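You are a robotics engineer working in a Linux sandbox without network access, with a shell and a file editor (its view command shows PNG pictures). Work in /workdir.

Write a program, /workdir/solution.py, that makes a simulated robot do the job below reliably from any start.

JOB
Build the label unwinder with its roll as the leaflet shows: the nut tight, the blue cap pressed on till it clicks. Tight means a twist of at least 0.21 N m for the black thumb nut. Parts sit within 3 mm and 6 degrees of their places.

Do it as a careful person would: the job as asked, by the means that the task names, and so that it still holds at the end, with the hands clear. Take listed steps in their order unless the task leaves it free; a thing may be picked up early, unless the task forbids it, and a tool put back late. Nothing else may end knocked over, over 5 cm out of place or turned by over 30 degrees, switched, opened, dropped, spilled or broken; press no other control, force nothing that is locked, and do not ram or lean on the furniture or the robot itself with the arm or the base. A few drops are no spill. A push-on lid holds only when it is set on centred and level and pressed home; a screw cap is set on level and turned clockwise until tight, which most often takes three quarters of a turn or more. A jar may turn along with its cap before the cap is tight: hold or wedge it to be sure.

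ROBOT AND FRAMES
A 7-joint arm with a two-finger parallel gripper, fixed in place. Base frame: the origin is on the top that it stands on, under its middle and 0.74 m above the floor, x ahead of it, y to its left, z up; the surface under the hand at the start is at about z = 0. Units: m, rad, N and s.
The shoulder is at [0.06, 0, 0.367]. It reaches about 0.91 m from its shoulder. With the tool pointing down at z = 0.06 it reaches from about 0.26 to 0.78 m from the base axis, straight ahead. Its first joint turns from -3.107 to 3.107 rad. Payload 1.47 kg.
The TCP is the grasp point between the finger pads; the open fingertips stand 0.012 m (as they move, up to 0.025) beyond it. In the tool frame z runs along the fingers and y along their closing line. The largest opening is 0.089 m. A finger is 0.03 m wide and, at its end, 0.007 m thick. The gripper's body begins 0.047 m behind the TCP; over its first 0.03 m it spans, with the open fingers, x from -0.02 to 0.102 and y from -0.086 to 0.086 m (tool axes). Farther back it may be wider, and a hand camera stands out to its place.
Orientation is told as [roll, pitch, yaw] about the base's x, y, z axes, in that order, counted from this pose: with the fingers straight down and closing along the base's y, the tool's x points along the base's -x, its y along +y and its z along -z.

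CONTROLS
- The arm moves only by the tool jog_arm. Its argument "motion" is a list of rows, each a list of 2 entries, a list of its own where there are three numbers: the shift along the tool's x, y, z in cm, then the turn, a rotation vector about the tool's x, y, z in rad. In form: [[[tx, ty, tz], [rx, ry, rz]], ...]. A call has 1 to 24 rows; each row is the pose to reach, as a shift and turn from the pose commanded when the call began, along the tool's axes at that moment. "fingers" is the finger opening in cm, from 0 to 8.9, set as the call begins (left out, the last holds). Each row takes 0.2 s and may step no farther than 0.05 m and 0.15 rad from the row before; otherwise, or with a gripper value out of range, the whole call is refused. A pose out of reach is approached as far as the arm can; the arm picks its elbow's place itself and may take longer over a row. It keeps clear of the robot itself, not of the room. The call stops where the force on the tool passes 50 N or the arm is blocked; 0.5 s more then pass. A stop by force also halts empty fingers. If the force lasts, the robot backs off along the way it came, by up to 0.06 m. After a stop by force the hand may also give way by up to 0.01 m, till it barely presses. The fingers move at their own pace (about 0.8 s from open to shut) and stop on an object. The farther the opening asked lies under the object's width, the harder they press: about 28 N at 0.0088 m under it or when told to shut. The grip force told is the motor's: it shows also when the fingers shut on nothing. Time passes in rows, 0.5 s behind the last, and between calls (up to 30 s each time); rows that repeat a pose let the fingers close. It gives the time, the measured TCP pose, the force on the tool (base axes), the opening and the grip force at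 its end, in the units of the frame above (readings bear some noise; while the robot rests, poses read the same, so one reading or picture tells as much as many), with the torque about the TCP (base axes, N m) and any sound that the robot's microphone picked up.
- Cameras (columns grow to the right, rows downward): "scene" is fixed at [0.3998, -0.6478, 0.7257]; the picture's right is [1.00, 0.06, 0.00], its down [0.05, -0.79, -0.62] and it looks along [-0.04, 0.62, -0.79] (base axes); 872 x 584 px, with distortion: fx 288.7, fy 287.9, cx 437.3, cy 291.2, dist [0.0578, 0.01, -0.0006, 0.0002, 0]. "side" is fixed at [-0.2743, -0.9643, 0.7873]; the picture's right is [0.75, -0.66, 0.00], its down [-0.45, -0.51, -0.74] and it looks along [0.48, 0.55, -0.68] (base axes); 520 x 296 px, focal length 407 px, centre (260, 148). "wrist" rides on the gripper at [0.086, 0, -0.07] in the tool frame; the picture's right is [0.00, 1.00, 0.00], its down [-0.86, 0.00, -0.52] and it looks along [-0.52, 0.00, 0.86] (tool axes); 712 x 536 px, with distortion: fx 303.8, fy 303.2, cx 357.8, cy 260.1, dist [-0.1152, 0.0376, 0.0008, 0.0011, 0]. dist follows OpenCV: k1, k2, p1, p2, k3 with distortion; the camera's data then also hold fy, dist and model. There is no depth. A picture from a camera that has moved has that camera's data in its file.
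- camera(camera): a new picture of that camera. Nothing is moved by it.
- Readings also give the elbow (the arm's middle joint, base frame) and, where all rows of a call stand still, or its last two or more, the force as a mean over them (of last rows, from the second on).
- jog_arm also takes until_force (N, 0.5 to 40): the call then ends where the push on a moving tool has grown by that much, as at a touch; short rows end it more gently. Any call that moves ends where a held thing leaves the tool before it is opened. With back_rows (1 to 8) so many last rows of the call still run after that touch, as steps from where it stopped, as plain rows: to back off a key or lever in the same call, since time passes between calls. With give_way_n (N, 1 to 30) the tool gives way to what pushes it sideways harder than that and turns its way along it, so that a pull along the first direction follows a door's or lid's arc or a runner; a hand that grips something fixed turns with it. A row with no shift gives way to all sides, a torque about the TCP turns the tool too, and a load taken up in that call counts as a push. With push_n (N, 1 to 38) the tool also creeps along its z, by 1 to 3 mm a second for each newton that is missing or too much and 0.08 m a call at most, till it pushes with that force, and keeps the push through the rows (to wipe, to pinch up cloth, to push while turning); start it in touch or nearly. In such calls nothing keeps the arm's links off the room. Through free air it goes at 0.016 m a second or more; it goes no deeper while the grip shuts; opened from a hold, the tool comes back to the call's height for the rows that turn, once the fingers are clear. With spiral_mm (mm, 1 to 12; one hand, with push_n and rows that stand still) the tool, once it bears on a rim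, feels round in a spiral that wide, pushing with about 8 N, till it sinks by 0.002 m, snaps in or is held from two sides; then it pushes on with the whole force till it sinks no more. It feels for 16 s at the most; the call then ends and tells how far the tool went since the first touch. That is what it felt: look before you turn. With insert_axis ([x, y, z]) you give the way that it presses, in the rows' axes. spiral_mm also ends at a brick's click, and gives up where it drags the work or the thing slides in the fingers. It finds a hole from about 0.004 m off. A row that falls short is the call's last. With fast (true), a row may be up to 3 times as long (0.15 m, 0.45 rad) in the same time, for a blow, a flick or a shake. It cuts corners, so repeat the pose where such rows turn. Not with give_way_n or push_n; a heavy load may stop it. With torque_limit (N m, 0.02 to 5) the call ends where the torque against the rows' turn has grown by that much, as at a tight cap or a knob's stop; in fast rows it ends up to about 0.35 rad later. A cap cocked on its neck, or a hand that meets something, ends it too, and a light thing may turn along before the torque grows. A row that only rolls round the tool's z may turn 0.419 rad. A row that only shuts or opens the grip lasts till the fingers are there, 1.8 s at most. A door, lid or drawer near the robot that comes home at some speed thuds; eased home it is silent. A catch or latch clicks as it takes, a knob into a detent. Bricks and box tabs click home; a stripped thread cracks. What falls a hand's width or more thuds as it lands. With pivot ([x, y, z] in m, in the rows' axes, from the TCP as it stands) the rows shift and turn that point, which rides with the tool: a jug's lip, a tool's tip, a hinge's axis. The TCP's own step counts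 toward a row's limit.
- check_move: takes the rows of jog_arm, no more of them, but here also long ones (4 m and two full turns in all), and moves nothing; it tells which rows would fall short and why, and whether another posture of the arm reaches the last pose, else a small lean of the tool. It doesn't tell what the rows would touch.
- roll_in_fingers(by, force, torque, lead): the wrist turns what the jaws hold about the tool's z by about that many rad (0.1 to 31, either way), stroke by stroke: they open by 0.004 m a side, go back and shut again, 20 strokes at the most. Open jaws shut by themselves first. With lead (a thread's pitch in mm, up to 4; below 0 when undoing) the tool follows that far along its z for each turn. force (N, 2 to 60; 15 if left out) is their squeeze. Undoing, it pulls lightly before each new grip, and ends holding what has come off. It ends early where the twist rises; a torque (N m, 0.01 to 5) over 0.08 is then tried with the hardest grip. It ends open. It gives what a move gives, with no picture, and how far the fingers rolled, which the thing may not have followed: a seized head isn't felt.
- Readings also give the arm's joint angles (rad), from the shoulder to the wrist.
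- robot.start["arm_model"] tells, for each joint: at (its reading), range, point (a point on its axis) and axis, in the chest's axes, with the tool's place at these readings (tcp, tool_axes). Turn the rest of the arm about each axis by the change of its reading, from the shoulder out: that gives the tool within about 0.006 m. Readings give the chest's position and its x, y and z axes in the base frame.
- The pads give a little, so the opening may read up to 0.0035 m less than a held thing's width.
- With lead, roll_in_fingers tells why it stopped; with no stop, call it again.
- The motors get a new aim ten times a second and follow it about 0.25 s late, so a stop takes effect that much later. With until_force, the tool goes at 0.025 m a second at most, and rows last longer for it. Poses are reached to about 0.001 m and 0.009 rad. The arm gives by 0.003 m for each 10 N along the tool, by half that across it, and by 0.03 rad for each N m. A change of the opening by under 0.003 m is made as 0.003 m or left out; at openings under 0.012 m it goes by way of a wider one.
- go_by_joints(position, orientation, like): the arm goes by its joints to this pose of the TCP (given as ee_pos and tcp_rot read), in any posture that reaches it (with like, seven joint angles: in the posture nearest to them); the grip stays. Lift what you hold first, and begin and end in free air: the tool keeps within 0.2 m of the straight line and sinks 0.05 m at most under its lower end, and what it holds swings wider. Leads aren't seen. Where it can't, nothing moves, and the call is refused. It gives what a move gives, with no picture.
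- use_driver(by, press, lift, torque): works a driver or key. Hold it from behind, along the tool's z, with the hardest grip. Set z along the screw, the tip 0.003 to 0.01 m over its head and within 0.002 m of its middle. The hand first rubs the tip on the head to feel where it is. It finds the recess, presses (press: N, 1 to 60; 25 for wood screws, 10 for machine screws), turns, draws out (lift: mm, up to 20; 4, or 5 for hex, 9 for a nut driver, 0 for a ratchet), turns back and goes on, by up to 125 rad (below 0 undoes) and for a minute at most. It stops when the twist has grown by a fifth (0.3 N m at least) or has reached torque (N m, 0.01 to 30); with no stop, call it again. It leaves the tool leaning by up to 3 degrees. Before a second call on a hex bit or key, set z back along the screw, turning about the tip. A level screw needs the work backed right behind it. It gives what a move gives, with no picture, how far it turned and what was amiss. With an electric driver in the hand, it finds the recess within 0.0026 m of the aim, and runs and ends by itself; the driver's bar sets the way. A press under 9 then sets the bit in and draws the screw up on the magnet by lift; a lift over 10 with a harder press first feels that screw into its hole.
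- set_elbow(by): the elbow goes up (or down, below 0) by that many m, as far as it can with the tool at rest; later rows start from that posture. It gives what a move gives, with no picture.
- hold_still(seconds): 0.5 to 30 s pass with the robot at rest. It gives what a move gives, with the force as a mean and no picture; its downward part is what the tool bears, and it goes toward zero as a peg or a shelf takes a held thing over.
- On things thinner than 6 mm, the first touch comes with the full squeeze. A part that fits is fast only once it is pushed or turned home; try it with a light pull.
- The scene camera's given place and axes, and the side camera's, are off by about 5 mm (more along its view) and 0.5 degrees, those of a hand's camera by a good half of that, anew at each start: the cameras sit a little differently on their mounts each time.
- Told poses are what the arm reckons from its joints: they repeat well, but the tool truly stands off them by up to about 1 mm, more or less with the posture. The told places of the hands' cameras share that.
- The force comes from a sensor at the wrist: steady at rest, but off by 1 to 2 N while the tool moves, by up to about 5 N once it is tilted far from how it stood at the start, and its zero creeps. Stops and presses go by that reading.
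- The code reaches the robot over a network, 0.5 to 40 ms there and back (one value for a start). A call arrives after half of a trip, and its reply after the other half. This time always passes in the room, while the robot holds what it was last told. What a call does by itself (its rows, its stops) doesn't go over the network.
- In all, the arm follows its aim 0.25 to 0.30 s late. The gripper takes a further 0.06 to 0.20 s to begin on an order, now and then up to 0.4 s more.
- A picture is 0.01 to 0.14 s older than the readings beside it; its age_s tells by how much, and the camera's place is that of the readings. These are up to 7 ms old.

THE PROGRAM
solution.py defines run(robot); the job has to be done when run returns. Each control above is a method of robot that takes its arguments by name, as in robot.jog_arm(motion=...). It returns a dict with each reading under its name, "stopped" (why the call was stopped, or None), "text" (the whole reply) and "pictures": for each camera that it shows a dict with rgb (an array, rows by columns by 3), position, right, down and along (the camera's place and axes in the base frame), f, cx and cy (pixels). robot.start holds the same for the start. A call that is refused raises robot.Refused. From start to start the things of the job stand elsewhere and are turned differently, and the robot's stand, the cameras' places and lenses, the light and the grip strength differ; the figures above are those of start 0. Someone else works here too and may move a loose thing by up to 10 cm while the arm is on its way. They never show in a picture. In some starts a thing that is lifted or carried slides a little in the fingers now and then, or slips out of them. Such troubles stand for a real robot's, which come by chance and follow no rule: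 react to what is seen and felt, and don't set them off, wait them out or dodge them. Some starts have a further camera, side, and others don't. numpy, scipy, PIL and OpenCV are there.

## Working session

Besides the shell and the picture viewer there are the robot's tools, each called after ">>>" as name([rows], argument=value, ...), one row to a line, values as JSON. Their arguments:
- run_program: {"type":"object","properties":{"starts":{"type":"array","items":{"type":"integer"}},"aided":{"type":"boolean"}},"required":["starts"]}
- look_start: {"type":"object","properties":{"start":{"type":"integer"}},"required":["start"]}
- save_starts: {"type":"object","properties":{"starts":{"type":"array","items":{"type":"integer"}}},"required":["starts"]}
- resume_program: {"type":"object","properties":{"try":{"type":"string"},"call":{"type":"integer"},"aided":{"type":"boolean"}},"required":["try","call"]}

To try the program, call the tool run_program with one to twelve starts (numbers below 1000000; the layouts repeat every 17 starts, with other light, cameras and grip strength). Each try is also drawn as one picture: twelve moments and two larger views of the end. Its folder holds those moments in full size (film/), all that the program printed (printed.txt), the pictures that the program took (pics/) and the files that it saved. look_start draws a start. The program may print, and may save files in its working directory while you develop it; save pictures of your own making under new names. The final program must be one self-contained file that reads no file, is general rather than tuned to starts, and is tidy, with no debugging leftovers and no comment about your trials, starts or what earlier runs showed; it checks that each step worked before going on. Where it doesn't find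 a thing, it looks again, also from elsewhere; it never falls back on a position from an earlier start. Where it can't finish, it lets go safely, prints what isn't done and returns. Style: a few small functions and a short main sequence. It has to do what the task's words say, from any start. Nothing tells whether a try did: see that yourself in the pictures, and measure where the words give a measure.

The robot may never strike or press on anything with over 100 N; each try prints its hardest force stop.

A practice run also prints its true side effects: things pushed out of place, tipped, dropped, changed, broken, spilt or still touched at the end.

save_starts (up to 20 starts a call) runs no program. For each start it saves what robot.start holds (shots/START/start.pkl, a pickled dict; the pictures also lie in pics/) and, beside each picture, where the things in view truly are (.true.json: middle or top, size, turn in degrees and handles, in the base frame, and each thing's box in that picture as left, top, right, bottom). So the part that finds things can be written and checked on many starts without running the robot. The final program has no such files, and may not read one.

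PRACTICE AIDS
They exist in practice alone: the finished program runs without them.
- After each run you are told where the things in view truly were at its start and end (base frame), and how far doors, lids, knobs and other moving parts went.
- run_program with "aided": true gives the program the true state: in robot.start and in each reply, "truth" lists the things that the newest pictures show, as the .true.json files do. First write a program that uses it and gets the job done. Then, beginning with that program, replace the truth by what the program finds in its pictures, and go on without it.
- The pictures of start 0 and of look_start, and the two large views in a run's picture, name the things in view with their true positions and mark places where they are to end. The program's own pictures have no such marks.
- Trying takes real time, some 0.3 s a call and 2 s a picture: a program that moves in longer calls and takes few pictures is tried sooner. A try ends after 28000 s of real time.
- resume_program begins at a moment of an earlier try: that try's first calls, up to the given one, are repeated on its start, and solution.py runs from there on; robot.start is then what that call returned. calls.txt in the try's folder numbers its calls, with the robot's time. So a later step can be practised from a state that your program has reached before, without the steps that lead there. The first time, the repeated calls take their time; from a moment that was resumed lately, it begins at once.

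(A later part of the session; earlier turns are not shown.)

>>> run_program(starts=[2006,2007,2008,2009,2010,2011,2012,2013,2014,2015,2016,2017])

```text
start 2006: the program ran to its end; ended at 497 s after 213 calls; force stops 0; side effects: none; picture: runs/037_start2006/film.png
truly, at the start (base frame, m): unwinder base middle [0.26, -0.45, 0.055], turned -90.0 degrees; green bush middle [0.429, -0.527, 0.006], turned -171.0 degrees; grey platter middle [0.256, -0.212, 0.014], turned 70.0 degrees; narrow label roll middle [0.354, -0.608, 0.02], turned -87.0 degrees; orange flange middle [0.094, -0.392, 0.013], turned -77.0 degrees; red brake ring middle [0.448, -0.693, 0.005], turned 156.0 degrees; guide spool middle [0.158, -0.675, 0.026], turned -83.0 degrees; black thumb nut middle [0.402, -0.366, 0.015], turned 85.0 degrees; blue end cap middle [0.404, -0.421, 0.009], turned 110.0 degrees; green bottle middle [0.27, -0.11, 0.044], turned 35.0 degrees; pink bottle middle [0.2, -0.11, 0.044], turned -40.0 degrees; orange bottle middle [0.27, -0.04, 0.044], turned 10.0 degrees; green bottle middle [0.2, -0.04, 0.044], turned -65.0 degrees; purple bottle middle [0.34, -0.04, 0.044], turned 85.0 degrees; purple bottle middle [0.27, 0.03, 0.044], turned -15.0 degrees; orange bottle middle [0.2, 0.03, 0.044], turned -90.0 degrees
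truly, at the end (base frame, m): unwinder base middle [0.26, -0.45, 0.055], turned -90.0 degrees; green bush middle [0.26, -0.415, 0.02], turned -31.0 degrees; grey platter middle [0.26, -0.415, 0.04], turned 105.0 degrees; narrow label roll middle [0.26, -0.415, 0.05], turned -36.0 degrees; orange flange middle [0.26, -0.415, 0.075], turned -4.0 degrees; red brake ring middle [0.26, -0.415, 0.093], turned 117.0 degrees; guide spool middle [0.26, -0.525, 0.048], turned -2.0 degrees; black thumb nut middle [0.26, -0.415, 0.112], turned 119.0 degrees; blue end cap middle [0.26, -0.525, 0.084], turned -87.0 degrees; unwinder leaflet middle [0.582, -0.374, 0.133], turned -88.0 degrees
The nut bears a twist of 0.32 N m.
The cap has clicked.
The unwinder is built.

start 2007: the program ran to its end; ended at 592 s after 267 calls; force stops 0; side effects: none; picture: runs/037_start2007/film.png
truly, at the start (base frame, m): unwinder base middle [0.181, -0.744, 0.055], turned 123.0 degrees; green bush middle [0.403, -0.564, 0.006], turned -28.0 degrees; grey platter middle [0.204, -0.25, 0.014], turned 92.0 degrees; narrow label roll middle [0.294, -0.548, 0.02], turned -88.0 degrees; orange flange middle [0.382, -0.333, 0.013], turned -8.0 degrees; red brake ring middle [0.437, -0.45, 0.005], turned -74.0 degrees; guide spool middle [0.229, -0.456, 0.026], turned 12.0 degrees; black thumb nut middle [0.286, -0.436, 0.015], turned -51.0 degrees; blue end cap middle [0.179, -0.512, 0.009], turned 105.0 degrees; green bottle middle [0.27, -0.16, 0.044], turned 35.0 degrees; pink bottle middle [0.2, -0.16, 0.044], turned -40.0 degrees; purple bottle middle [0.34, -0.09, 0.044], turned 85.0 degrees; orange bottle middle [0.27, -0.09, 0.044], turned 10.0 degrees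; green bottle middle [0.2, -0.09, 0.044], turned -65.0 degrees; pink bottle middle [0.34, -0.02, 0.044], turned 60.0 degrees; purple bottle middle [0.27, -0.02, 0.044], turned -15.0 degrees
truly, at the end (base frame, m): unwinder base middle [0.096, -0.632, 0.055], turned 121.0 degrees; green bush middle [0.114, -0.662, 0.02], turned -107.0 degrees; grey platter middle [0.114, -0.662, 0.04], turned 13.0 degrees; narrow label roll middle [0.115, -0.662, 0.05], turned -158.0 degrees; orange flange middle [0.115, -0.662, 0.075], turned -99.0 degrees; red brake ring middle [0.114, -0.662, 0.093], turned -144.0 degrees; guide spool middle [0.058, -0.568, 0.048], turned -61.0 degrees; black thumb nut middle [0.114, -0.662, 0.112], turned 165.0 degrees; blue end cap middle [0.058, -0.568, 0.084], turned 40.0 degrees
Trouble with the green bush: the hand was stopped on its way.
Trouble with the green bush: the unwinder base is out of easy reach.
The nut bears a twist of 0.35 N m.
The cap has clicked.
The unwinder is built.

start 2008: the program ran to its end; ended at 496 s after 215 calls; force stops 0; side effects: none; picture: runs/037_start2008/film.png
truly, at the start (base frame, m): unwinder base middle [0.482, 0.081, 0.055], turned 35.0 degrees; green bush middle [0.583, 0.269, 0.006], turned 126.0 degrees; grey platter middle [0.682, 0.156, 0.014], turned -119.0 degrees; narrow label roll middle [0.328, -0.02, 0.02], turned 45.0 degrees; orange flange middle [0.547, -0.061, 0.013], turned 131.0 degrees; red brake ring middle [0.299, 0.221, 0.005], turned 10.0 degrees; guide spool middle [0.376, -0.093, 0.026], turned -97.0 degrees; black thumb nut middle [0.415, -0.179, 0.015], turned -167.0 degrees; blue end cap middle [0.353, 0.132, 0.009], turned 178.0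 degrees; pink bottle middle [0.665, 0.382, 0.044], turned -85.0 degrees; green bottle middle [0.714, 0.332, 0.044], turned -10.0 degrees; green bottle middle [0.714, 0.431, 0.044], turned -110.0 degrees
truly, at the end (base frame, m): unwinder base middle [0.482, 0.081, 0.055], turned 35.0 degrees; green bush middle [0.453, 0.061, 0.02], turned 90.0 degrees; grey platter middle [0.453, 0.061, 0.04], turned -175.0 degrees; narrow label roll middle [0.453, 0.061, 0.05], turned 7.0 degrees; orange flange middle [0.453, 0.061, 0.075], turned -24.0 degrees; red brake ring middle [0.453, 0.061, 0.093], turned -76.0 degrees; guide spool middle [0.543, 0.123, 0.048], turned -134.0 degrees; black thumb nut middle [0.453, 0.061, 0.112], turned -164.0 degrees; blue end cap middle [0.543, 0.124, 0.084], turned 100.0 degrees; unwinder leaflet middle [0.701, -0.134, 0.133], turned -135.0 degrees; green bottle middle [0.714, 0.332, 0.044], turned -10.0 degrees; pink bottle middle [0.665, 0.382, 0.044], turned -85.0 degrees; orange bottle middle [0.764, 0.382, 0.044], turned -35.0 degrees; purple bottle middle [0.813, 0.332, 0.044], turned 40.0 degrees; green bottle middle [0.714, 0.431, 0.044], turned -110.0 degrees
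Trouble with the green bush: the fingers hold nothing.
The nut bears a twist of 0.32 N m.
The cap has clicked.
The unwinder is built.

start 2009: the program ran to its end; ended at 645 s after 298 calls; force stops 0; side effects: none; picture: runs/037_start2009/film.png
truly, at the start (base frame, m): unwinder base middle [0.4, 0.14, 0.055], turned 180.0 degrees; green bush middle [0.58, 0.19, 0.006], turned 44.0 degrees; grey platter middle [0.588, 0.044, 0.014], turned 9.0 degrees; narrow label roll middle [0.163, 0.102, 0.02], turned -6.0 degrees; orange flange middle [0.433, 0.297, 0.013], turned 13.0 degrees; red brake ring middle [0.254, 0.096, 0.005], turned -88.0 degrees; guide spool middle [0.281, 0.303, 0.026], turned -11.0 degrees; black thumb nut middle [0.239, -0.031, 0.015], turned -66.0 degrees; blue end cap middle [0.326, 0.243, 0.009], turned -175.0 degrees
truly, at the end (base frame, m): unwinder base middle [0.4, 0.14, 0.055], turned 180.0 degrees; green bush middle [0.435, 0.14, 0.02], turned 109.0 degrees; grey platter middle [0.435, 0.14, 0.04], turned 93.0 degrees; narrow label roll middle [0.436, 0.14, 0.05], turned 42.0 degrees; orange flange middle [0.435, 0.14, 0.075], turned 63.0 degrees; red brake ring middle [0.435, 0.14, 0.093], turned -60.0 degrees; guide spool middle [0.325, 0.14, 0.048], turned 14.0 degrees; black thumb nut middle [0.435, 0.14, 0.112], turned 64.0 degrees; blue end cap middle [0.325, 0.14, 0.084], turned -169.0 degrees; unwinder leaflet middle [0.391, -0.197, 0.133], turned -180.0 degrees
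Trouble with the black thumb nut: the fingers hold nothing.
The nut bears a twist of 0.35 N m.
The cap has clicked.
The unwinder is built.

start 2010: the program ran to its end; ended at 483 s after 213 calls; force stops 0; side effects: none; picture: runs/037_start2010/film.png
truly, at the start (base frame, m): unwinder base middle [0.267, -0.254, 0.055], turned -94.0 degrees; green bush middle [0.243, -0.072, 0.006], turned -93.0 degrees; grey platter middle [0.387, -0.059, 0.014], turned -25.0 degrees; narrow label roll middle [0.483, -0.466, 0.02], turned 89.0 degrees; orange flange middle [0.408, -0.242, 0.013], turned -122.0 degrees; red brake ring middle [0.11, -0.449, 0.005], turned 37.0 degrees; guide spool middle [0.283, -0.498, 0.026], turned -68.0 degrees; black thumb nut middle [0.097, -0.245, 0.015], turned 165.0 degrees; blue end cap middle [0.157, -0.281, 0.009], turned 113.0 degrees
truly, at the end (base frame, m): unwinder base middle [0.267, -0.254, 0.055], turned -94.0 degrees; green bush middle [0.27, -0.219, 0.02], turned -92.0 degrees; grey platter middle [0.27, -0.22, 0.04], turned 6.0 degrees; narrow label roll middle [0.27, -0.219, 0.05], turned 176.0 degrees; orange flange middle [0.27, -0.22, 0.075], turned -65.0 degrees; red brake ring middle [0.27, -0.22, 0.093], turned 109.0 degrees; guide spool middle [0.262, -0.33, 0.048], turned -10.0 degrees; black thumb nut middle [0.27, -0.219, 0.112], turned -142.0 degrees; blue end cap middle [0.262, -0.329, 0.084], turned -165.0 degrees; unwinder leaflet middle [0.6, -0.204, 0.133], turned -87.0 degrees
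The nut bears a twist of 0.35 N m.
The cap has clicked.
The unwinder is built.

start 2011: the program ran to its end; ended at 541 s after 249 calls; force stops 0; side effects: none; picture: runs/037_start2011/film.png
truly, at the start (base frame, m): unwinder base middle [0.281, -0.386, 0.055], turned 92.0 degrees; green bush middle [0.255, -0.186, 0.006], turned -84.0 degrees; grey platter middle [0.404, -0.186, 0.014], turned -115.0 degrees; narrow label roll middle [0.41, -0.533, 0.02], turned -167.0 degrees; orange flange middle [0.415, -0.406, 0.013], turned -175.0 degrees; red brake ring middle [0.219, -0.236, 0.005], turned 22.0 degrees; guide spool middle [0.279, -0.58, 0.026], turned -117.0 degrees; black thumb nut middle [0.394, -0.314, 0.015], turned -179.0 degrees; blue end cap middle [0.212, -0.744, 0.009], turned 88.0 degrees; purple bottle middle [0.34, 0.01, 0.044], turned 85.0 degrees; green bottle middle [0.27, -0.06, 0.044], turned 35.0 degrees; orange bottle middle [0.27, 0.01, 0.044], turned 10.0 degrees; pink bottle middle [0.34, 0.08, 0.044], turned 60.0 degrees; pink bottle middle [0.2, -0.06, 0.044], turned -40.0 degrees; purple bottle middle [0.27, 0.08, 0.044], turned -15.0 degrees; unwinder leaflet middle [0.593, -0.392, 0.133], turned -89.0 degrees
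truly, at the end (base frame, m): unwinder base middle [0.281, -0.386, 0.055], turned 92.0 degrees; green bush middle [0.282, -0.421, 0.02], turned -58.0 degrees; grey platter middle [0.281, -0.421, 0.04], turned -45.0 degrees; narrow label roll middle [0.281, -0.421, 0.05], turned -118.0 degrees; orange flange middle [0.282, -0.421, 0.075], turned -103.0 degrees; red brake ring middle [0.281, -0.421, 0.093], turned 101.0 degrees; guide spool middle [0.279, -0.311, 0.048], turned -50.0 degrees; black thumb nut middle [0.282, -0.421, 0.112], turned -147.0 degrees; blue end cap middle [0.278, -0.311, 0.084], turned -123.0 degrees; green bottle middle [0.27, -0.06, 0.044], turned 35.0 degrees; pink bottle middle [0.2, -0.06, 0.044], turned -40.0 degrees; unwinder leaflet middle [0.593, -0.392, 0.133], turned -89.0 degrees; orange bottle middle [0.27, 0.01, 0.044], turned 10.0 degrees; purple bottle middle [0.34, 0.01, 0.044], turned 85.0 degrees; green bottle middle [0.2, 0.01, 0.044], turned -65.0 degrees
Trouble with the grey platter: the fingers hold nothing.
Trouble with the black thumb nut: the fingers hold nothing.
The nut bears a twist of 0.31 N m.
The cap has clicked.
The unwinder is built.

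start 2012: the program ran to its end; ended at 527 s after 239 calls; force stops 0; side effects: none; picture: runs/037_start2012/film.png
truly, at the start (base frame, m): unwinder base middle [0.188, -0.379, 0.055], turned 166.0 degrees; green bush middle [0.464, -0.388, 0.006], turned -171.0 degrees; grey platter middle [0.395, -0.151, 0.014], turned -66.0 degrees; narrow label roll middle [0.334, -0.528, 0.02], turned -146.0 degrees; orange flange middle [0.384, -0.333, 0.013], turned -84.0 degrees; red brake ring middle [0.453, -0.52, 0.005], turned -3.0 degrees; guide spool middle [0.364, -0.411, 0.026], turned 179.0 degrees; black thumb nut middle [0.233, -0.674, 0.015], turned -2.0 degrees; blue end cap middle [0.008, -0.651, 0.009], turned 166.0 degrees; green bottle middle [0.27, -0.06, 0.044], turned 35.0 degrees; pink bottle middle [0.2, -0.06, 0.044], turned -40.0 degrees
truly, at the end (base frame, m): unwinder base middle [0.188, -0.378, 0.055], turned 167.0 degrees; green bush middle [0.222, -0.386, 0.02], turned -112.0 degrees; grey platter middle [0.222, -0.386, 0.04], turned -142.0 degrees; narrow label roll middle [0.222, -0.386, 0.05], turned 175.0 degrees; orange flange middle [0.223, -0.386, 0.075], turned -140.0 degrees; red brake ring middle [0.223, -0.386, 0.093], turned 66.0 degrees; guide spool middle [0.115, -0.36, 0.048], turned 134.0 degrees; black thumb nut middle [0.222, -0.386, 0.112], turned -44.0 degrees; blue end cap middle [0.115, -0.36, 0.084], turned 122.0 degrees; pink bottle middle [0.2, -0.06, 0.044], turned -40.0 degrees; green bottle middle [0.27, -0.06, 0.044], turned 35.0 degrees
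Trouble with the red brake ring: it does not go on to its post.
The nut bears a twist of 0.30 N m.
The cap has clicked.
The unwinder is built.

start 2013: the program ran to its end; ended at 480 s after 197 calls; force stops 0; side effects: none; picture: runs/037_start2013/film.png
truly, at the start (base frame, m): unwinder base middle [0.41, 0.2, 0.055], turned 137.0 degrees; green bush middle [0.542, 0.111, 0.006], turned 7.0 degrees; grey platter middle [0.557, 0.299, 0.014], turned -161.0 degrees; narrow label roll middle [0.302, -0.004, 0.02], turned 97.0 degrees; orange flange middle [0.668, 0.215, 0.013], turned -27.0 degrees; red brake ring middle [0.456, -0.043, 0.005], turned 113.0 degrees; guide spool middle [0.531, 0.0, 0.026], turned 159.0 degrees; black thumb nut middle [0.476, -0.133, 0.015], turned 62.0 degrees; blue end cap middle [0.567, 0.063, 0.009], turned -51.0 degrees; unwinder leaflet middle [0.681, -0.162, 0.133], turned -132.0 degrees
truly, at the end (base frame, m): unwinder base middle [0.41, 0.199, 0.055], turned 137.0 degrees; green bush middle [0.436, 0.175, 0.02], turned 69.0 degrees; grey platter middle [0.436, 0.176, 0.04], turned -116.0 degrees; narrow label roll middle [0.436, 0.176, 0.05], turned 140.0 degrees; orange flange middle [0.436, 0.176, 0.075], turned -5.0 degrees; red brake ring middle [0.436, 0.175, 0.093], turned 161.0 degrees; guide spool middle [0.356, 0.25, 0.048], turned -160.0 degrees; black thumb nut middle [0.436, 0.176, 0.112], turned 51.0 degrees; blue end cap middle [0.356, 0.251, 0.084], turned -22.0 degrees; pink bottle middle [0.665, 0.382, 0.044], turned -85.0 degrees
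The nut bears a twist of 0.38 N m.
The cap has clicked.
The unwinder is built.

start 2014: the program ran to its end; ended at 472 s after 208 calls; force stops 0; side effects: none; picture: runs/037_start2014/film.png
truly, at the start (base frame, m): unwinder base middle [0.177, -0.276, 0.055], turned 32.0 degrees; green bush middle [0.14, -0.45, 0.006], turned 126.0 degrees; grey platter middle [0.388, -0.105, 0.014], turned 57.0 degrees; narrow label roll middle [0.383, -0.626, 0.02], turned 18.0 degrees; orange flange middle [0.368, -0.315, 0.013], turned 16.0 degrees; red brake ring middle [0.32, -0.435, 0.005], turned -99.0 degrees; guide spool middle [0.356, -0.542, 0.026], turned -143.0 degrees; black thumb nut middle [0.384, -0.415, 0.015], turned 41.0 degrees; blue end cap middle [0.215, -0.497, 0.009], turned -93.0 degrees; unwinder leaflet middle [0.596, -0.286, 0.133], turned -94.0 degrees
truly, at the end (base frame, m): unwinder base middle [0.177, -0.276, 0.055], turned 32.0 degrees; green bush middle [0.147, -0.295, 0.02], turned 148.0 degrees; grey platter middle [0.147, -0.294, 0.04], turned 20.0 degrees; narrow label roll middle [0.147, -0.294, 0.05], turned 24.0 degrees; orange flange middle [0.147, -0.294, 0.075], turned 5.0 degrees; red brake ring middle [0.148, -0.295, 0.093], turned -131.0 degrees; guide spool middle [0.24, -0.236, 0.048], turned -133.0 degrees; black thumb nut middle [0.147, -0.295, 0.112], turned 23.0 degrees; blue end cap middle [0.24, -0.236, 0.084], turned -73.0 degrees; green bottle middle [0.27, -0.01, 0.044], turned 35.0 degrees; pink bottle middle [0.2, -0.01, 0.044], turned -40.0 degrees; orange bottle middle [0.27, 0.06, 0.044], turned 10.0 degrees; green bottle middle [0.2, 0.06, 0.044], turned -65.0 degrees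; purple bottle middle [0.34, 0.06, 0.044], turned 85.0 degrees; unwinder leaflet middle [0.596, -0.286, 0.133], turned -94.0 degrees
Trouble with the green bush: it is not on its seat.
The nut bears a twist of 0.30 N m.
The cap has clicked.
The unwinder is built.

start 2015: the program ran to its end; ended at 545 s after 243 calls; force stops 0; side effects: none; picture: runs/037_start2015/film.png
truly, at the start (base frame, m): unwinder base middle [0.275, -0.46, 0.055], turned -78.0 degrees; green bush middle [0.393, -0.364, 0.006], turned -94.0 degrees; grey platter middle [0.327, -0.271, 0.014], turned -98.0 degrees; narrow label roll middle [0.269, -0.7, 0.02], turned 92.0 degrees; orange flange middle [0.121, -0.436, 0.013], turned -85.0 degrees; red brake ring middle [0.084, -0.359, 0.005], turned 175.0 degrees; guide spool middle [0.371, -0.695, 0.026], turned -140.0 degrees; black thumb nut middle [0.405, -0.456, 0.015], turned 28.0 degrees; blue end cap middle [0.151, -0.598, 0.009], turned -122.0 degrees
truly, at the end (base frame, m): unwinder base middle [0.275, -0.46, 0.055], turned -78.0 degrees; green bush middle [0.268, -0.426, 0.02], turned -25.0 degrees; grey platter middle [0.267, -0.426, 0.04], turned -49.0 degrees; narrow label roll middle [0.268, -0.426, 0.05], turned 121.0 degrees; orange flange middle [0.267, -0.426, 0.075], turned 12.0 degrees; red brake ring middle [0.268, -0.426, 0.093], turned -95.0 degrees; guide spool middle [0.29, -0.533, 0.048], turned -159.0 degrees; black thumb nut middle [0.267, -0.426, 0.112], turned 85.0 degrees; blue end cap middle [0.291, -0.533, 0.084], turned -32.0 degrees; unwinder leaflet middle [0.593, -0.435, 0.133], turned -85.0 degrees
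Trouble with the orange flange: the fingers hold nothing.
The nut bears a twist of 0.38 N m.
The cap has clicked.
The unwinder is built.

start 2016: the program ran to its end; ended at 467 s after 201 calls; force stops 0; side effects: none; picture: runs/037_start2016/film.png
truly, at the start (base frame, m): unwinder base middle [0.3, -0.332, 0.055], turned -74.0 degrees; green bush middle [0.446, -0.344, 0.006], turned -107.0 degrees; grey platter middle [0.487, -0.137, 0.014], turned 16.0 degrees; narrow label roll middle [0.267, -0.519, 0.02], turned -33.0 degrees; orange flange middle [0.091, -0.318, 0.013], turned -93.0 degrees; red brake ring middle [0.3, -0.623, 0.005], turned -108.0 degrees; guide spool middle [0.363, -0.177, 0.026], turned 7.0 degrees; black thumb nut middle [0.136, -0.459, 0.015], turned 126.0 degrees; blue end cap middle [0.436, -0.409, 0.009], turned -174.0 degrees; green bottle middle [0.27, -0.01, 0.044], turned 35.0 degrees; unwinder leaflet middle [0.605, -0.424, 0.133], turned -92.0 degrees; pink bottle middle [0.2, -0.01, 0.044], turned -40.0 degrees; purple bottle middle [0.34, 0.06, 0.044], turned 85.0 degrees; orange bottle middle [0.27, 0.06, 0.044], turned 10.0 degrees; green bottle middle [0.2, 0.06, 0.044], turned -65.0 degrees
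truly, at the end (base frame, m): unwinder base middle [0.299, -0.332, 0.055], turned -74.0 degrees; green bush middle [0.289, -0.298, 0.02], turned 61.0 degrees; grey platter middle [0.29, -0.299, 0.04], turned 32.0 degrees; narrow label roll middle [0.289, -0.299, 0.05], turned 50.0 degrees; orange flange middle [0.29, -0.299, 0.075], turned 7.0 degrees; red brake ring middle [0.29, -0.299, 0.093], turned -29.0 degrees; guide spool middle [0.321, -0.404, 0.048], turned 66.0 degrees; black thumb nut middle [0.29, -0.298, 0.112], turned -157.0 degrees; blue end cap middle [0.321, -0.404, 0.084], turned -84.0 degrees; unwinder leaflet middle [0.605, -0.424, 0.133], turned -92.0 degrees
Trouble with the green bush: the fingers hold nothing.
The nut bears a twist of 0.38 N m.
The cap has clicked.
The unwinder is built.

start 2017: the program ran to its end; ended at 470 s after 200 calls; force stops 0; side effects: none; picture: runs/037_start2017/film.png
truly, at the start (base frame, m): unwinder base middle [0.211, -0.357, 0.055], turned -18.0 degrees; green bush middle [0.396, -0.1, 0.006], turned -166.0 degrees; grey platter middle [0.251, -0.176, 0.014], turned 138.0 degrees; narrow label roll middle [0.09, -0.65, 0.02], turned -92.0 degrees; orange flange middle [0.419, -0.342, 0.013], turned -62.0 degrees; red brake ring middle [0.27, -0.546, 0.005], turned 157.0 degrees; guide spool middle [0.338, -0.574, 0.026], turned 140.0 degrees; black thumb nut middle [0.273, -0.488, 0.015], turned -48.0 degrees; blue end cap middle [0.25, -0.605, 0.009], turned -145.0 degrees; unwinder leaflet middle [0.615, -0.359, 0.133], turned -90.0 degrees
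truly, at the end (base frame, m): unwinder base middle [0.211, -0.357, 0.055], turned -18.0 degrees; green bush middle [0.177, -0.346, 0.02], turned 103.0 degrees; grey platter middle [0.177, -0.345, 0.04], turned 80.0 degrees; narrow label roll middle [0.177, -0.345, 0.05], turned -111.0 degrees; orange flange middle [0.177, -0.346, 0.075], turned -108.0 degrees; red brake ring middle [0.177, -0.346, 0.093], turned 120.0 degrees; guide spool middle [0.282, -0.38, 0.048], turned 93.0 degrees; black thumb nut middle [0.177, -0.346, 0.112], turned -101.0 degrees; blue end cap middle [0.282, -0.38, 0.084], turned -179.0 degrees; unwinder leaflet middle [0.615, -0.359, 0.133], turned -90.0 degrees
The nut bears a twist of 0.30 N m.
The cap has clicked.
The unwinder is built.
```

View /workdir/runs/037_start2007/film.png

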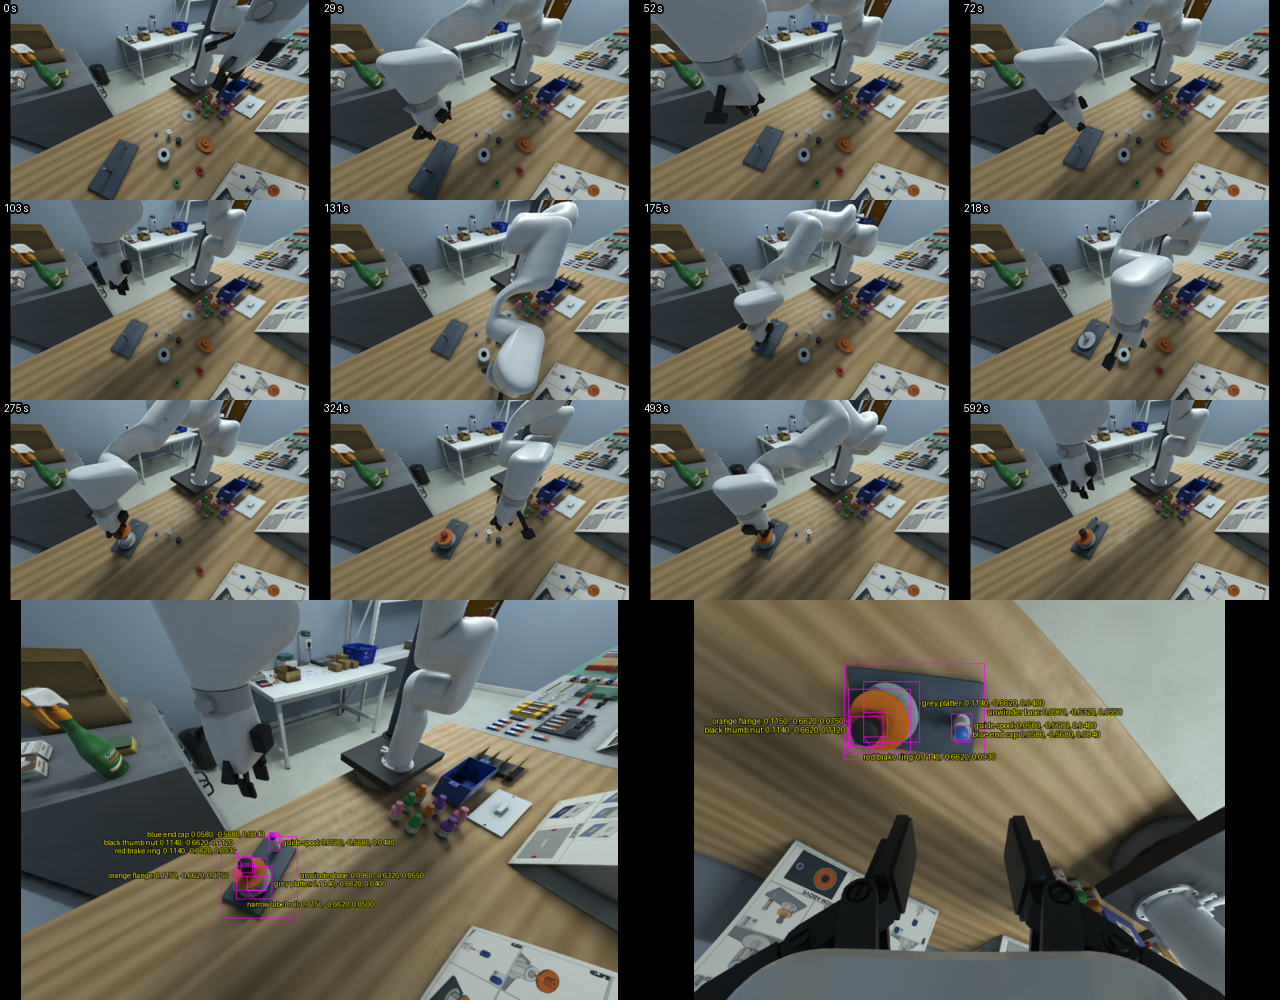

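```bash
cd /workdir; sed -n 20,60p runs/037_start2007/calls.txt | cut -c1-230; echo; sed -n 118,160p runs/037_start2012/calls.txt | cut -c1-200
```

```text
20 33.7 s jog_arm
21 34.8 s jog_arm
22 36.4 s jog_arm
23 37.8 s jog_arm
24 38.9 s jog_arm
25 41.5 s go_by_joints
26 44.2 s go_by_joints
27 45.2 s jog_arm
28 46.8 s jog_arm
29 46.8 s camera
30 48.0 s jog_arm
31 49.1 s go_by_joints
32 49.1 s camera
33 51.8 s go_by_joints
34 51.9 s camera
35 54.6 s go_by_joints
36 54.7 s camera
37 57.3 s go_by_joints
38 57.4 s camera
39 58.9 s go_by_joints
40 58.9 s camera
41 61.6 s go_by_joints
42 61.7 s camera
43 64.4 s go_by_joints
44 64.4 s camera
45 67.1 s go_by_joints
46 67.1 s camera
47 69.0 s go_by_joints
48 69.1 s camera
49 72.0 s go_by_joints
50 72.0 s camera
51 74.9 s go_by_joints
52 75.0 s camera
53 80.9 s jog_arm
54 82.4 s go_by_joints
55 84.0 s jog_arm
56 84.0 s camera
57 85.6 s jog_arm
58 89.2 s jog_arm
59 91.0 s jog_arm
60 93.0 s jog_arm

118 187.0 s jog_arm
119 188.2 s jog_arm
120 190.9 s jog_arm
121 192.1 s jog_arm
122 200.2 s jog_arm
123 201.4 s jog_arm
124 202.4 s jog_arm
125 203.4 s jog_arm
126 204.9 s jog_arm
127 206.2 s jog_arm
128 207.9 s jog_arm
129 210.0 s go_by_joints
130 210.0 s camera
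131 213.0 s go_by_joints
132 213.0 s camera
133 215.9 s go_by_joints
134 215.9 s camera
135 218.1 s go_by_joints
136 219.8 s go_by_joints
137 220.7 s jog_arm
138 222.5 s jog_arm
139 222.5 s camera
140 224.0 s jog_arm
141 226.7 s jog_arm
142 226.7 s camera
143 229.3 s jog_arm
144 231.0 s jog_arm
145 232.0 s jog_arm
146 234.0 s jog_arm
147 235.0 s jog_arm
148 236.5 s go_by_joints
149 237.9 s go_by_joints
150 238.6 s jog_arm
151 239.9 s jog_arm
152 239.9 s camera
153 240.9 s jog_arm
154 243.9 s jog_arm
155 293.9 s roll_in_fingers
156 335.2 s roll_in_fingers
157 385.1 s roll_in_fingers
158 409.7 s roll_in_fingers
159 411.4 s jog_arm
160 412.2 s jog_arm
```

```bash
cd /workdir; ./mk
```

```text
1540 solution.py
```

>>> run_program(starts=[2007,2012,2014], aided=true)

```text
start 2007: the program ran to its end; ended at 519 s after 230 calls; force stops 0; side effects: none; picture: runs/038_start2007/film.png
truly, at the start (base frame, m): unwinder base middle [0.181, -0.744, 0.055], turned 123.0 degrees; green bush middle [0.403, -0.564, 0.006], turned -28.0 degrees; grey platter middle [0.204, -0.25, 0.014], turned 92.0 degrees; narrow label roll middle [0.294, -0.548, 0.02], turned -88.0 degrees; orange flange middle [0.382, -0.333, 0.013], turned -8.0 degrees; red brake ring middle [0.437, -0.45, 0.005], turned -74.0 degrees; guide spool middle [0.229, -0.456, 0.026], turned 12.0 degrees; black thumb nut middle [0.286, -0.436, 0.015], turned -51.0 degrees; blue end cap middle [0.179, -0.512, 0.009], turned 105.0 degrees; green bottle middle [0.27, -0.16, 0.044], turned 35.0 degrees; pink bottle middle [0.2, -0.16, 0.044], turned -40.0 degrees; purple bottle middle [0.34, -0.09, 0.044], turned 85.0 degrees; orange bottle middle [0.27, -0.09, 0.044], turned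 10.0 degrees; green bottle middle [0.2, -0.09, 0.044], turned -65.0 degrees; pink bottle middle [0.34, -0.02, 0.044], turned 60.0 degrees; purple bottle middle [0.27, -0.02, 0.044], turned -15.0 degrees
truly, at the end (base frame, m): unwinder base middle [0.115, -0.633, 0.055], turned 120.0 degrees; green bush middle [0.133, -0.664, 0.02], turned -105.0 degrees; grey platter middle [0.133, -0.664, 0.04], turned 14.0 degrees; narrow label roll middle [0.133, -0.663, 0.05], turned -157.0 degrees; orange flange middle [0.133, -0.663, 0.075], turned -98.0 degrees; red brake ring middle [0.133, -0.664, 0.093], turned -123.0 degrees; guide spool middle [0.077, -0.569, 0.048], turned -59.0 degrees; black thumb nut middle [0.133, -0.664, 0.112], turned 169.0 degrees; blue end cap middle [0.077, -0.569, 0.084], turned 42.0 degrees
The nut bears a twist of 0.31 N m.
The cap has clicked.
The unwinder is built.

start 2012: the program ran to its end; ended at 455 s after 199 calls; force stops 0; side effects: none; picture: runs/038_start2012/film.png
truly, at the start (base frame, m): unwinder base middle [0.188, -0.379, 0.055], turned 166.0 degrees; green bush middle [0.464, -0.388, 0.006], turned -171.0 degrees; grey platter middle [0.395, -0.151, 0.014], turned -66.0 degrees; narrow label roll middle [0.334, -0.528, 0.02], turned -146.0 degrees; orange flange middle [0.384, -0.333, 0.013], turned -84.0 degrees; red brake ring middle [0.453, -0.52, 0.005], turned -3.0 degrees; guide spool middle [0.364, -0.411, 0.026], turned 179.0 degrees; black thumb nut middle [0.233, -0.674, 0.015], turned -2.0 degrees; blue end cap middle [0.008, -0.651, 0.009], turned 166.0 degrees; green bottle middle [0.27, -0.06, 0.044], turned 35.0 degrees; pink bottle middle [0.2, -0.06, 0.044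], turned -40.0 degrees
truly, at the end (base frame, m): unwinder base middle [0.188, -0.379, 0.055], turned 166.0 degrees; green bush middle [0.222, -0.387, 0.02], turned -113.0 degrees; grey platter middle [0.222, -0.387, 0.04], turned -142.0 degrees; narrow label roll middle [0.222, -0.387, 0.05], turned 175.0 degrees; orange flange middle [0.222, -0.387, 0.075], turned -140.0 degrees; red brake ring middle [0.222, -0.387, 0.093], turned 68.0 degrees; guide spool middle [0.115, -0.361, 0.048], turned 134.0 degrees; black thumb nut middle [0.222, -0.387, 0.112], turned -44.0 degrees; blue end cap middle [0.115, -0.361, 0.084], turned 160.0 degrees; pink bottle middle [0.2, -0.06, 0.044], turned -40.0 degrees; green bottle middle [0.27, -0.06, 0.044], turned 35.0 degrees
The nut bears a twist of 0.32 N m.
The cap has clicked.
The unwinder is built.

start 2014: the program ran to its end; ended at 479 s after 211 calls; force stops 0; side effects: none; picture: runs/038_start2014/film.png
truly, at the start (base frame, m): unwinder base middle [0.177, -0.276, 0.055], turned 32.0 degrees; green bush middle [0.14, -0.45, 0.006], turned 126.0 degrees; grey platter middle [0.388, -0.105, 0.014], turned 57.0 degrees; narrow label roll middle [0.383, -0.626, 0.02], turned 18.0 degrees; orange flange middle [0.368, -0.315, 0.013], turned 16.0 degrees; red brake ring middle [0.32, -0.435, 0.005], turned -99.0 degrees; guide spool middle [0.356, -0.542, 0.026], turned -143.0 degrees; black thumb nut middle [0.384, -0.415, 0.015], turned 41.0 degrees; blue end cap middle [0.215, -0.497, 0.009], turned -93.0 degrees; unwinder leaflet middle [0.596, -0.286, 0.133], turned -94.0 degrees
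truly, at the end (base frame, m): unwinder base middle [0.177, -0.276, 0.055], turned 32.0 degrees; green bush middle [0.147, -0.295, 0.02], turned 141.0 degrees; grey platter middle [0.147, -0.295, 0.04], turned 36.0 degrees; narrow label roll middle [0.147, -0.295, 0.05], turned 24.0 degrees; orange flange middle [0.147, -0.295, 0.075], turned 4.0 degrees; red brake ring middle [0.147, -0.295, 0.093], turned -131.0 degrees; guide spool middle [0.24, -0.237, 0.048], turned -134.0 degrees; black thumb nut middle [0.147, -0.295, 0.112], turned 22.0 degrees; blue end cap middle [0.24, -0.236, 0.084], turned -74.0 degrees; green bottle middle [0.27, -0.01, 0.044], turned 35.0 degrees; pink bottle middle [0.2, -0.01, 0.044], turned -40.0 degrees; orange bottle middle [0.27, 0.06, 0.044], turned 10.0 degrees; green bottle middle [0.2, 0.06, 0.044], turned -65.0 degrees; purple bottle middle [0.34, 0.06, 0.044], turned 85.0 degrees; unwinder leaflet middle [0.596, -0.286, 0.133], turned -94.0 degrees
The nut bears a twist of 0.32 N m.
The cap has clicked.
The unwinder is built.
```

```bash
cd /workdir; for r in 035_start1019 035_start1008; do n=$(grep -n "does not go on" runs/$r/log.txt | head -1 | cut -d: -f1); sed -n "$((n-14)),$((n+8))p" runs/$r/log.txt | sed -E "s/ q=\[[^]]*\]//; s/'//g" | cut -c1-250; echo; done; sed -n 108,128p runs/037_start2012/calls.txt
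```

```text
  #123 go_by {} t=194.1 p=[0.2917, -0.4764, 0.1998] r=[0.0, 0.003, 1.274] F=[-0.6, 0.2, -0.1] Tz=0.0 w=0.0285 g=11.8  
  #124 go_by {} t=195.1 p=[0.1595, -0.4655, 0.2008] r=[0.0, 0.003, 0.881] F=[-0.1, 0.1, 0.1] Tz=0.01 w=0.0285 g=11.3  
  #125 jog_a {motion: 1} t=195.8 p=[0.1596, -0.4654, 0.1803] r=[0.0, 0.003, 0.883] F=[-0.4, 0.2, 0.3] Tz=0.01 w=0.0285 g=12.0  
  #126 jog_a {motion: 5, until_force: 8} t=197.4 p=[0.1596, -0.4654, 0.1594] r=[0.0, 0.003, 0.883] F=[-0.1, 0.1, 0.2] Tz=0.01 w=0.0285 g=11.6  
  #127 pic 28 wrist
 fit_outline red brake ring [ 160.2 -464.8  131.5] tilt 0.0 yaw -41.7 d=[ 0.6  0.7 -0.3] q=0.95 (0.0s)
 fit_outline base [ 187.4 -487.5    0. ] tilt 0.0 yaw -38.0 d=[ 0.  -0.5  0. ] q=0.82 (0.1s)
  #128 jog_a {motion: 1} t=198.3 p=[0.1595, -0.4675, 0.1501] r=[0.0, 0.003, 0.883] F=[0.1, 0.1, 0.2] Tz=0.0 w=0.0285 g=12.3  
  #129 jog_a {motion: 13, until_force: 6} t=201.6 p=[0.1593, -0.4671, 0.1361] r=[0.0, 0.003, 0.883] F=[-0.2, 0.1, 0.0] Tz=0.01 w=0.0285 g=11.9 stopped in row 13: the force on the tool changed by as much as was asked; the commanded po 
  #130 jog_a {motion: 9, until_force: 9} t=203.1 p=[0.1587, -0.4671, 0.1338] r=[0.0, 0.007, 0.881] F=[-1.1, 0.2, 0.4] Tz=0.01 w=0.0288 g=13.2 stopped in row 5: the force on the tool changed by as much as was asked; the commanded pos 
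  #131 jog_a {motion: 3, push_n: 5, spiral_mm: 4} t=210.3 p=[0.1582, -0.466, 0.1273] r=[-0.026, 0.014, 0.878] F=[0.0, -0.8, 0.7] Tz=0.0 w=0.0291 g=13.2 stopped in row 3: it sank and bears again, or is held from two sides; the commanded pose i [the to
  #132 jog_a {motion: 6, until_force: 9} t=211.5 p=[0.1582, -0.4661, 0.1272] r=[-0.026, 0.014, 0.878] F=[0.1, -0.1, 0.7] Tz=0.0 w=0.0291 g=12.4 stopped in row 3: the force on the tool changed by as much as was asked; the commanded pos 
  #133 jog_a {motion: 3, push_n: 5, spiral_mm: 2} t=217.2 p=[0.1584, -0.4658, 0.1265] r=[-0.029, 0.037, 0.874] F=[0.2, 0.2, 0.8] Tz=0.0 w=0.0291 g=12.6 stopped in row 3: it sank and bears again, or is held from two sides; the commanded pose i [the to
  #134 jog_a {motion: 5, until_force: 9} t=218.5 p=[0.1584, -0.4658, 0.1263] r=[-0.03, 0.038, 0.875] F=[0.2, 0.1, 0.4] Tz=0.0 w=0.0291 g=12.4 stopped in row 3: the force on the tool changed by as much as was asked; the commanded pos 
Trouble with the red brake ring: it does not go on to its post.
  #135 jog_a {motion: 3, until_force: 7} t=219.5 p=[0.1586, -0.4656, 0.1272] r=[-0.03, 0.037, 0.874] F=[-0.3, 0.6, 1.9] Tz=0.0 w=0.0291 g=12.5 stopped in row 2: the force on the tool changed by as much as was asked; the commanded pos 
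  #136 jog_a {motion: 24, until_force: 4} t=220.4 p=[0.1586, -0.4655, 0.1267] r=[-0.03, 0.037, 0.874] F=[0.1, -0.3, 0.2] Tz=0.0 w=0.0291 g=12.4 stopped in row 2: the force on the tool changed by as much as was asked; the commanded pos 
  #137 jog_a {motion: 3, fingers: 4.71} t=222.0 p=[0.1586, -0.4653, 0.1265] r=[-0.03, 0.037, 0.874] F=[-0.2, 0.1, 0.2] Tz=0.01 w=0.0464 g=0.1  
  #138 jog_a {motion: 3} t=223.2 p=[0.1578, -0.4642, 0.2004] r=[-0.032, 0.033, 0.873] F=[-0.3, 0.2, -0.2] Tz=0.0 w=0.0464 g=0.2  
  #139 jog_a {motion: 3, fingers: 8.9} t=225.0 p=[0.1579, -0.4644, 0.2003] r=[-0.032, 0.033, 0.873] F=[0.1, 0.2, 0.1] Tz=0.0 w=0.0888 g=0.1  
  #140 go_by {} t=226.8 p=[0.0994, -0.4508, 0.2005] r=[0.004, -0.003, -0.224] F=[0.1, 0.0, 0.0] Tz=0.0 w=0.0888 g=0.1  
  #141 pic 29 wrist
  #142 go_by {} t=229.8 p=[0.1704, -0.5235, 0.2] r=[0.0, -0.002, 1.782] F=[-0.1, 0.1, 0.1] Tz=0.0 w=0.0888 g=0.1  

  #114 jog_a {motion: 7} t=215.5 p=[0.2183, -0.2355, 0.2003] r=[0.004, 0.0, 1.571] F=[-0.1, 0.0, -0.3] Tz=-0.01 w=0.0279 g=13.3  
  #115 go_by {} t=217.9 p=[0.2818, -0.4219, 0.2007] r=[0.004, 0.002, 2.953] F=[0.0, 0.1, -0.4] Tz=0.0 w=0.0279 g=13.4  
  #116 jog_a {motion: 1} t=218.6 p=[0.2823, -0.4223, 0.1795] r=[0.004, 0.002, 2.953] F=[-0.6, -0.4, -0.4] Tz=0.01 w=0.0279 g=13.2  
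  #117 jog_a {motion: 5, until_force: 8} t=220.2 p=[0.2816, -0.4213, 0.1588] r=[0.004, 0.002, 2.953] F=[-0.4, -0.1, -0.4] Tz=0.0 w=0.0279 g=13.8  
  #118 pic 26 wrist
 fit_outline red brake ring [ 280.7 -421.1  131.5] tilt 0.1 yaw 79.3 d=[-0.6  0.2 -0.3] q=0.95 (0.0s)
 fit_outline base [ 280.6 -386.4    0. ] tilt 0.0 yaw 91.4 d=[0.1 0.  0. ] q=0.88 (0.1s)
  #119 jog_a {motion: 1} t=221.1 p=[0.2833, -0.4219, 0.149] r=[0.004, 0.002, 2.953] F=[-0.5, 0.0, -0.3] Tz=0.01 w=0.0279 g=13.8  
  #120 jog_a {motion: 12, until_force: 6} t=224.1 p=[0.2829, -0.4217, 0.1355] r=[0.004, 0.002, 2.953] F=[-0.3, 0.3, 0.2] Tz=-0.01 w=0.0279 g=13.5 stopped in row 12: the force on the tool changed by as much as was asked; the commanded po 
  #121 jog_a {motion: 9, until_force: 9} t=225.5 p=[0.284, -0.4221, 0.1338] r=[0.004, 0.002, 2.953] F=[0.8, 0.9, 0.5] Tz=0.0 w=0.0279 g=12.5 stopped in row 4: the force on the tool changed by as much as was asked; the commanded pos 
  #122 jog_a {motion: 3, push_n: 5, spiral_mm: 4} t=232.2 p=[0.2823, -0.4207, 0.1266] r=[0.028, 0.021, 2.949] F=[0.6, -0.3, 0.0] Tz=-0.01 w=0.0292 g=16.3 stopped in row 3: it sank and bears again, or is held from two sides; the commanded pose i [the 
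  #123 jog_a {motion: 6, until_force: 9} t=233.4 p=[0.2823, -0.4208, 0.1264] r=[0.028, 0.021, 2.949] F=[-0.1, -0.3, -0.1] Tz=0.0 w=0.0292 g=15.3 stopped in row 3: the force on the tool changed by as much as was asked; the commanded pos 
  #124 jog_a {motion: 3, push_n: 5, spiral_mm: 2} t=249.5 p=[0.2818, -0.4208, 0.1252] r=[0.019, 0.024, 2.953] F=[0.6, -0.7, 0.3] Tz=-0.01 w=0.0292 g=15.7 stopped in row 3: it sank and bears again, or is held from two sides; the commanded pose i [the 
  #125 jog_a {motion: 5, until_force: 9} t=250.7 p=[0.2818, -0.4207, 0.1252] r=[0.021, 0.024, 2.955] F=[0.1, -0.2, 0.2] Tz=-0.01 w=0.0292 g=15.6 stopped in row 3: the force on the tool changed by as much as was asked; the commanded pos 
Trouble with the red brake ring: it does not go on to its post.
  #126 jog_a {motion: 3, until_force: 7} t=251.7 p=[0.2803, -0.4202, 0.1255] r=[0.019, 0.019, 2.953] F=[-2.9, 1.1, 2.2] Tz=-0.01 w=0.0292 g=15.7 stopped in row 3: the force on the tool changed by as much as was asked; the commanded pos 
  #127 jog_a {motion: 24, until_force: 4} t=252.7 p=[0.2803, -0.4202, 0.1255] r=[0.019, 0.021, 2.953] F=[-3.1, 0.5, 1.4] Tz=0.0 w=0.0292 g=16.0 stopped in row 2: the force on the tool changed by as much as was asked; the commanded pos 
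  #128 jog_a {motion: 3, fingers: 4.72} t=254.2 p=[0.2821, -0.4204, 0.1255] r=[0.019, 0.021, 2.953] F=[-0.3, -0.4, -0.5] Tz=0.01 w=0.0476 g=0.1  
  #129 jog_a {motion: 3} t=255.4 p=[0.281, -0.4196, 0.1999] r=[0.019, 0.021, 2.953] F=[-0.1, -0.1, -0.8] Tz=0.0 w=0.0476 g=0.0  
  #130 jog_a {motion: 3, fingers: 8.9} t=256.9 p=[0.2812, -0.4199, 0.1998] r=[0.019, 0.021, 2.953] F=[0.1, -0.3, -0.1] Tz=0.0 w=0.0887 g=0.1  
  #131 go_by {} t=258.7 p=[0.3185, -0.3723, 0.2001] r=[0.002, 0.002, -2.225] F=[-0.2, 0.0, -0.3] Tz=0.01 w=0.0887 g=0.1  
  #132 pic 27 wrist
  #133 go_by {} t=261.7 p=[0.3093, -0.4737, 0.2005] r=[-0.002, -0.002, 2.052] F=[-0.2, -0.3, -0.7] Tz=0.0 w=0.0887 g=0.0  

108 172.6 s jog_arm
109 174.3 s jog_arm
110 175.3 s jog_arm
111 177.4 s jog_arm
112 179.0 s go_by_joints
113 180.6 s go_by_joints
114 181.3 s jog_arm
115 182.8 s jog_arm
116 182.8 s camera
117 183.7 s jog_arm
118 187.0 s jog_arm
119 188.2 s jog_arm
120 190.9 s jog_arm
121 192.1 s jog_arm
122 200.2 s jog_arm
123 201.4 s jog_arm
124 202.4 s jog_arm
125 203.4 s jog_arm
126 204.9 s jog_arm
127 206.2 s jog_arm
128 207.9 s jog_arm
```

```bash
cd /workdir; cat runs/0[23]*/printed.txt | grep Trouble | sed 's/(.*//' | sort | uniq -c | sort -rn | head -40; ls -d runs/0[23]* | wc -l
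```

```text
     18 Trouble with the black thumb nut: dropped.
     15 Trouble with the blue end cap: dropped.
     13 Trouble with the orange flange: the fingers hold nothing.
      9 Trouble with the orange flange: the hand finds no room.
      9 Trouble with the grey platter: the fingers hold nothing.
      9 Trouble with the grey platter: dropped.
      7 Trouble with the red brake ring: the fingers hold nothing.
      7 Trouble with the orange flange: dropped.
      7 Trouble with the black thumb nut: it is not where it was seen.
      6 Trouble with the red brake ring: it does not go on to its post.
      6 Trouble with the guide spool: it is not where it was seen.
      6 Trouble with the guide spool: dropped.
      6 Trouble with the blue end cap: it has swung in the fingers.
      5 Trouble with the guide spool: it cannot be taken upright.
      5 Trouble with the grey platter: it is nowhere to be seen.
      5 Trouble with the green bush: the hand did not get where it should 
      5 Trouble with the green bush: the fingers hold nothing.
      4 Trouble with the guide spool: the hand finds no room.
      4 Trouble with the grey platter: the hand finds no room.
      4 Trouble with the black thumb nut: the fingers hold nothing.
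      3 Trouble with the orange flange: flipped.
      3 Trouble with the blue end cap: the hand was stopped on its way.
      3 Trouble with the blue end cap: the fingers hold nothing.
      3 Trouble with the blue end cap: it has missed its post.
      2 Trouble with the guide spool: the fingers hold nothing.
      2 Trouble with the grey platter: it is not where it was seen.
      2 Trouble with the green bush: it is not where it was seen.
      2 Trouble with the green bush: it is not on its seat.
      2 Trouble with the blue end cap: it cannot be taken upright.
      1 Trouble with the orange flange: the arm was stopped on its way.
      1 Trouble with the orange flange: it is nowhere to be seen.
      1 Trouble with the orange flange: it is not where it was seen.
      1 Trouble with the orange flange: it has swung in the fingers.
      1 Trouble with the guide spool: it is nowhere to be seen.
      1 Trouble with the grey platter: the hand did not get where it should 
      1 Trouble with the green bush: the unwinder base is out of easy reach.
      1 Trouble with the green bush: the hand was stopped on its way.
      1 Trouble with the black thumb nut: the hand did not get where it should 
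      1 Trouble with the black thumb nut: it has swung in the fingers.
121
```

```bash
cd /workdir; for d in runs/0[23]*; do s=${d##*start}; if [ $((s%17)) = 1 ]; then echo "$d: $(grep -c . $d/calls.txt) calls; $(grep 'Trouble\|built\|Stopped' $d/printed.txt | sed 's/Trouble with the//' | tr '\n' ' ' | cut -c1-250)"; fi; done; sed -n 12,31p runs/037_start2007/calls.txt | tr '\n' ';'; echo; ./lk 038_start2007 14 32; ./mk final
```

```text
runs/021_start18: 222 calls; The unwinder is built. 
runs/024_start52: 24 calls; Stopped: the fingers hold nothing. Not done: green bush, grey platter, label roll, orange flange, red brake ring, black thumb nut, guide spool, blue end cap 
runs/025_start103: 242 calls; The unwinder is built. 
runs/025_start120: 234 calls; The unwinder is built. 
runs/025_start52: 249 calls; The unwinder is built. 
runs/025_start69: 245 calls;  grey platter: the fingers hold nothing. The unwinder is built. 
runs/025_start86: 226 calls; The unwinder is built. 
runs/030_start256: 241 calls; The unwinder is built. 
runs/032_start1004: 230 calls; The unwinder is built. 
runs/033_start20418: 231 calls; The unwinder is built. 
runs/037_start2007: 267 calls;  green bush: the hand was stopped on its way.  green bush: the unwinder base is out of easy reach. The unwinder is built. 
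runs/038_start2007: 230 calls; The unwinder is built. 
12 19.7 s go_by_joints;13 19.7 s camera;14 22.6 s go_by_joints;15 22.7 s camera;16 29.1 s go_by_joints;17 30.1 s jog_arm;18 32.1 s jog_arm;19 32.1 s camera;20 33.7 s jog_arm;21 34.8 s jog_arm;22 36.4 s jog_arm;23 37.8 s jog_arm;24 38.9 s jog_arm;25 41.5 s go_by_joints;26 44.2 s go_by_joints;27 45.2 s jog_arm;28 46.8 s jog_arm;29 46.8 s camera;30 48.0 s jog_arm;31 49.1 s go_by_joints;
 mount [ 1.4936 4.4082 -0.2339] [ 0.0085 -0.273 -0.2453]
 #17 {m: 2} p=[0.1385,-0.681,0.2004] r=[0.0,0.0,0.484] w=0.0889 
 #18 {m: 3,fingers: 2.4} p=[0.1383,-0.6809,0.2001] r=[0.0,0.0,0.484] w=0.0235 
 #20 {m: 4} p=[0.1387,-0.6812,0.1254] r=[-0.002,0.0,0.484] w=0.0235 
 #21 {m: 15,uf: 8} p=[0.1388,-0.6812,0.0512] r=[0.0,0.0,0.484] w=0.0235 
 #22 {m: 4,fingers: 0} p=[0.1388,-0.681,0.0512] r=[0.0,0.0,0.484] w=0.0059 
 #23 {m: 17} p=[0.0807,-0.5737,0.0528] r=[-0.009,0.0,0.489] w=0.0059 
 #24 {m: 2} p=[0.0759,-0.5689,0.053] r=[-0.007,-0.005,0.49] w=0.0059 
 #25 {m: 3,fingers: 2.3899} p=[0.076,-0.5689,0.053] r=[-0.005,-0.005,0.489] w=0.024 
 #26 {m: 6} p=[0.0688,-0.565,0.1963] r=[0.009,0.004,0.48] w=0.024 
 #27 {m: 1} p=[0.0738,-0.5685,0.2] r=[-0.009,-0.005,0.492] w=0.024 
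1471 solution.py
```

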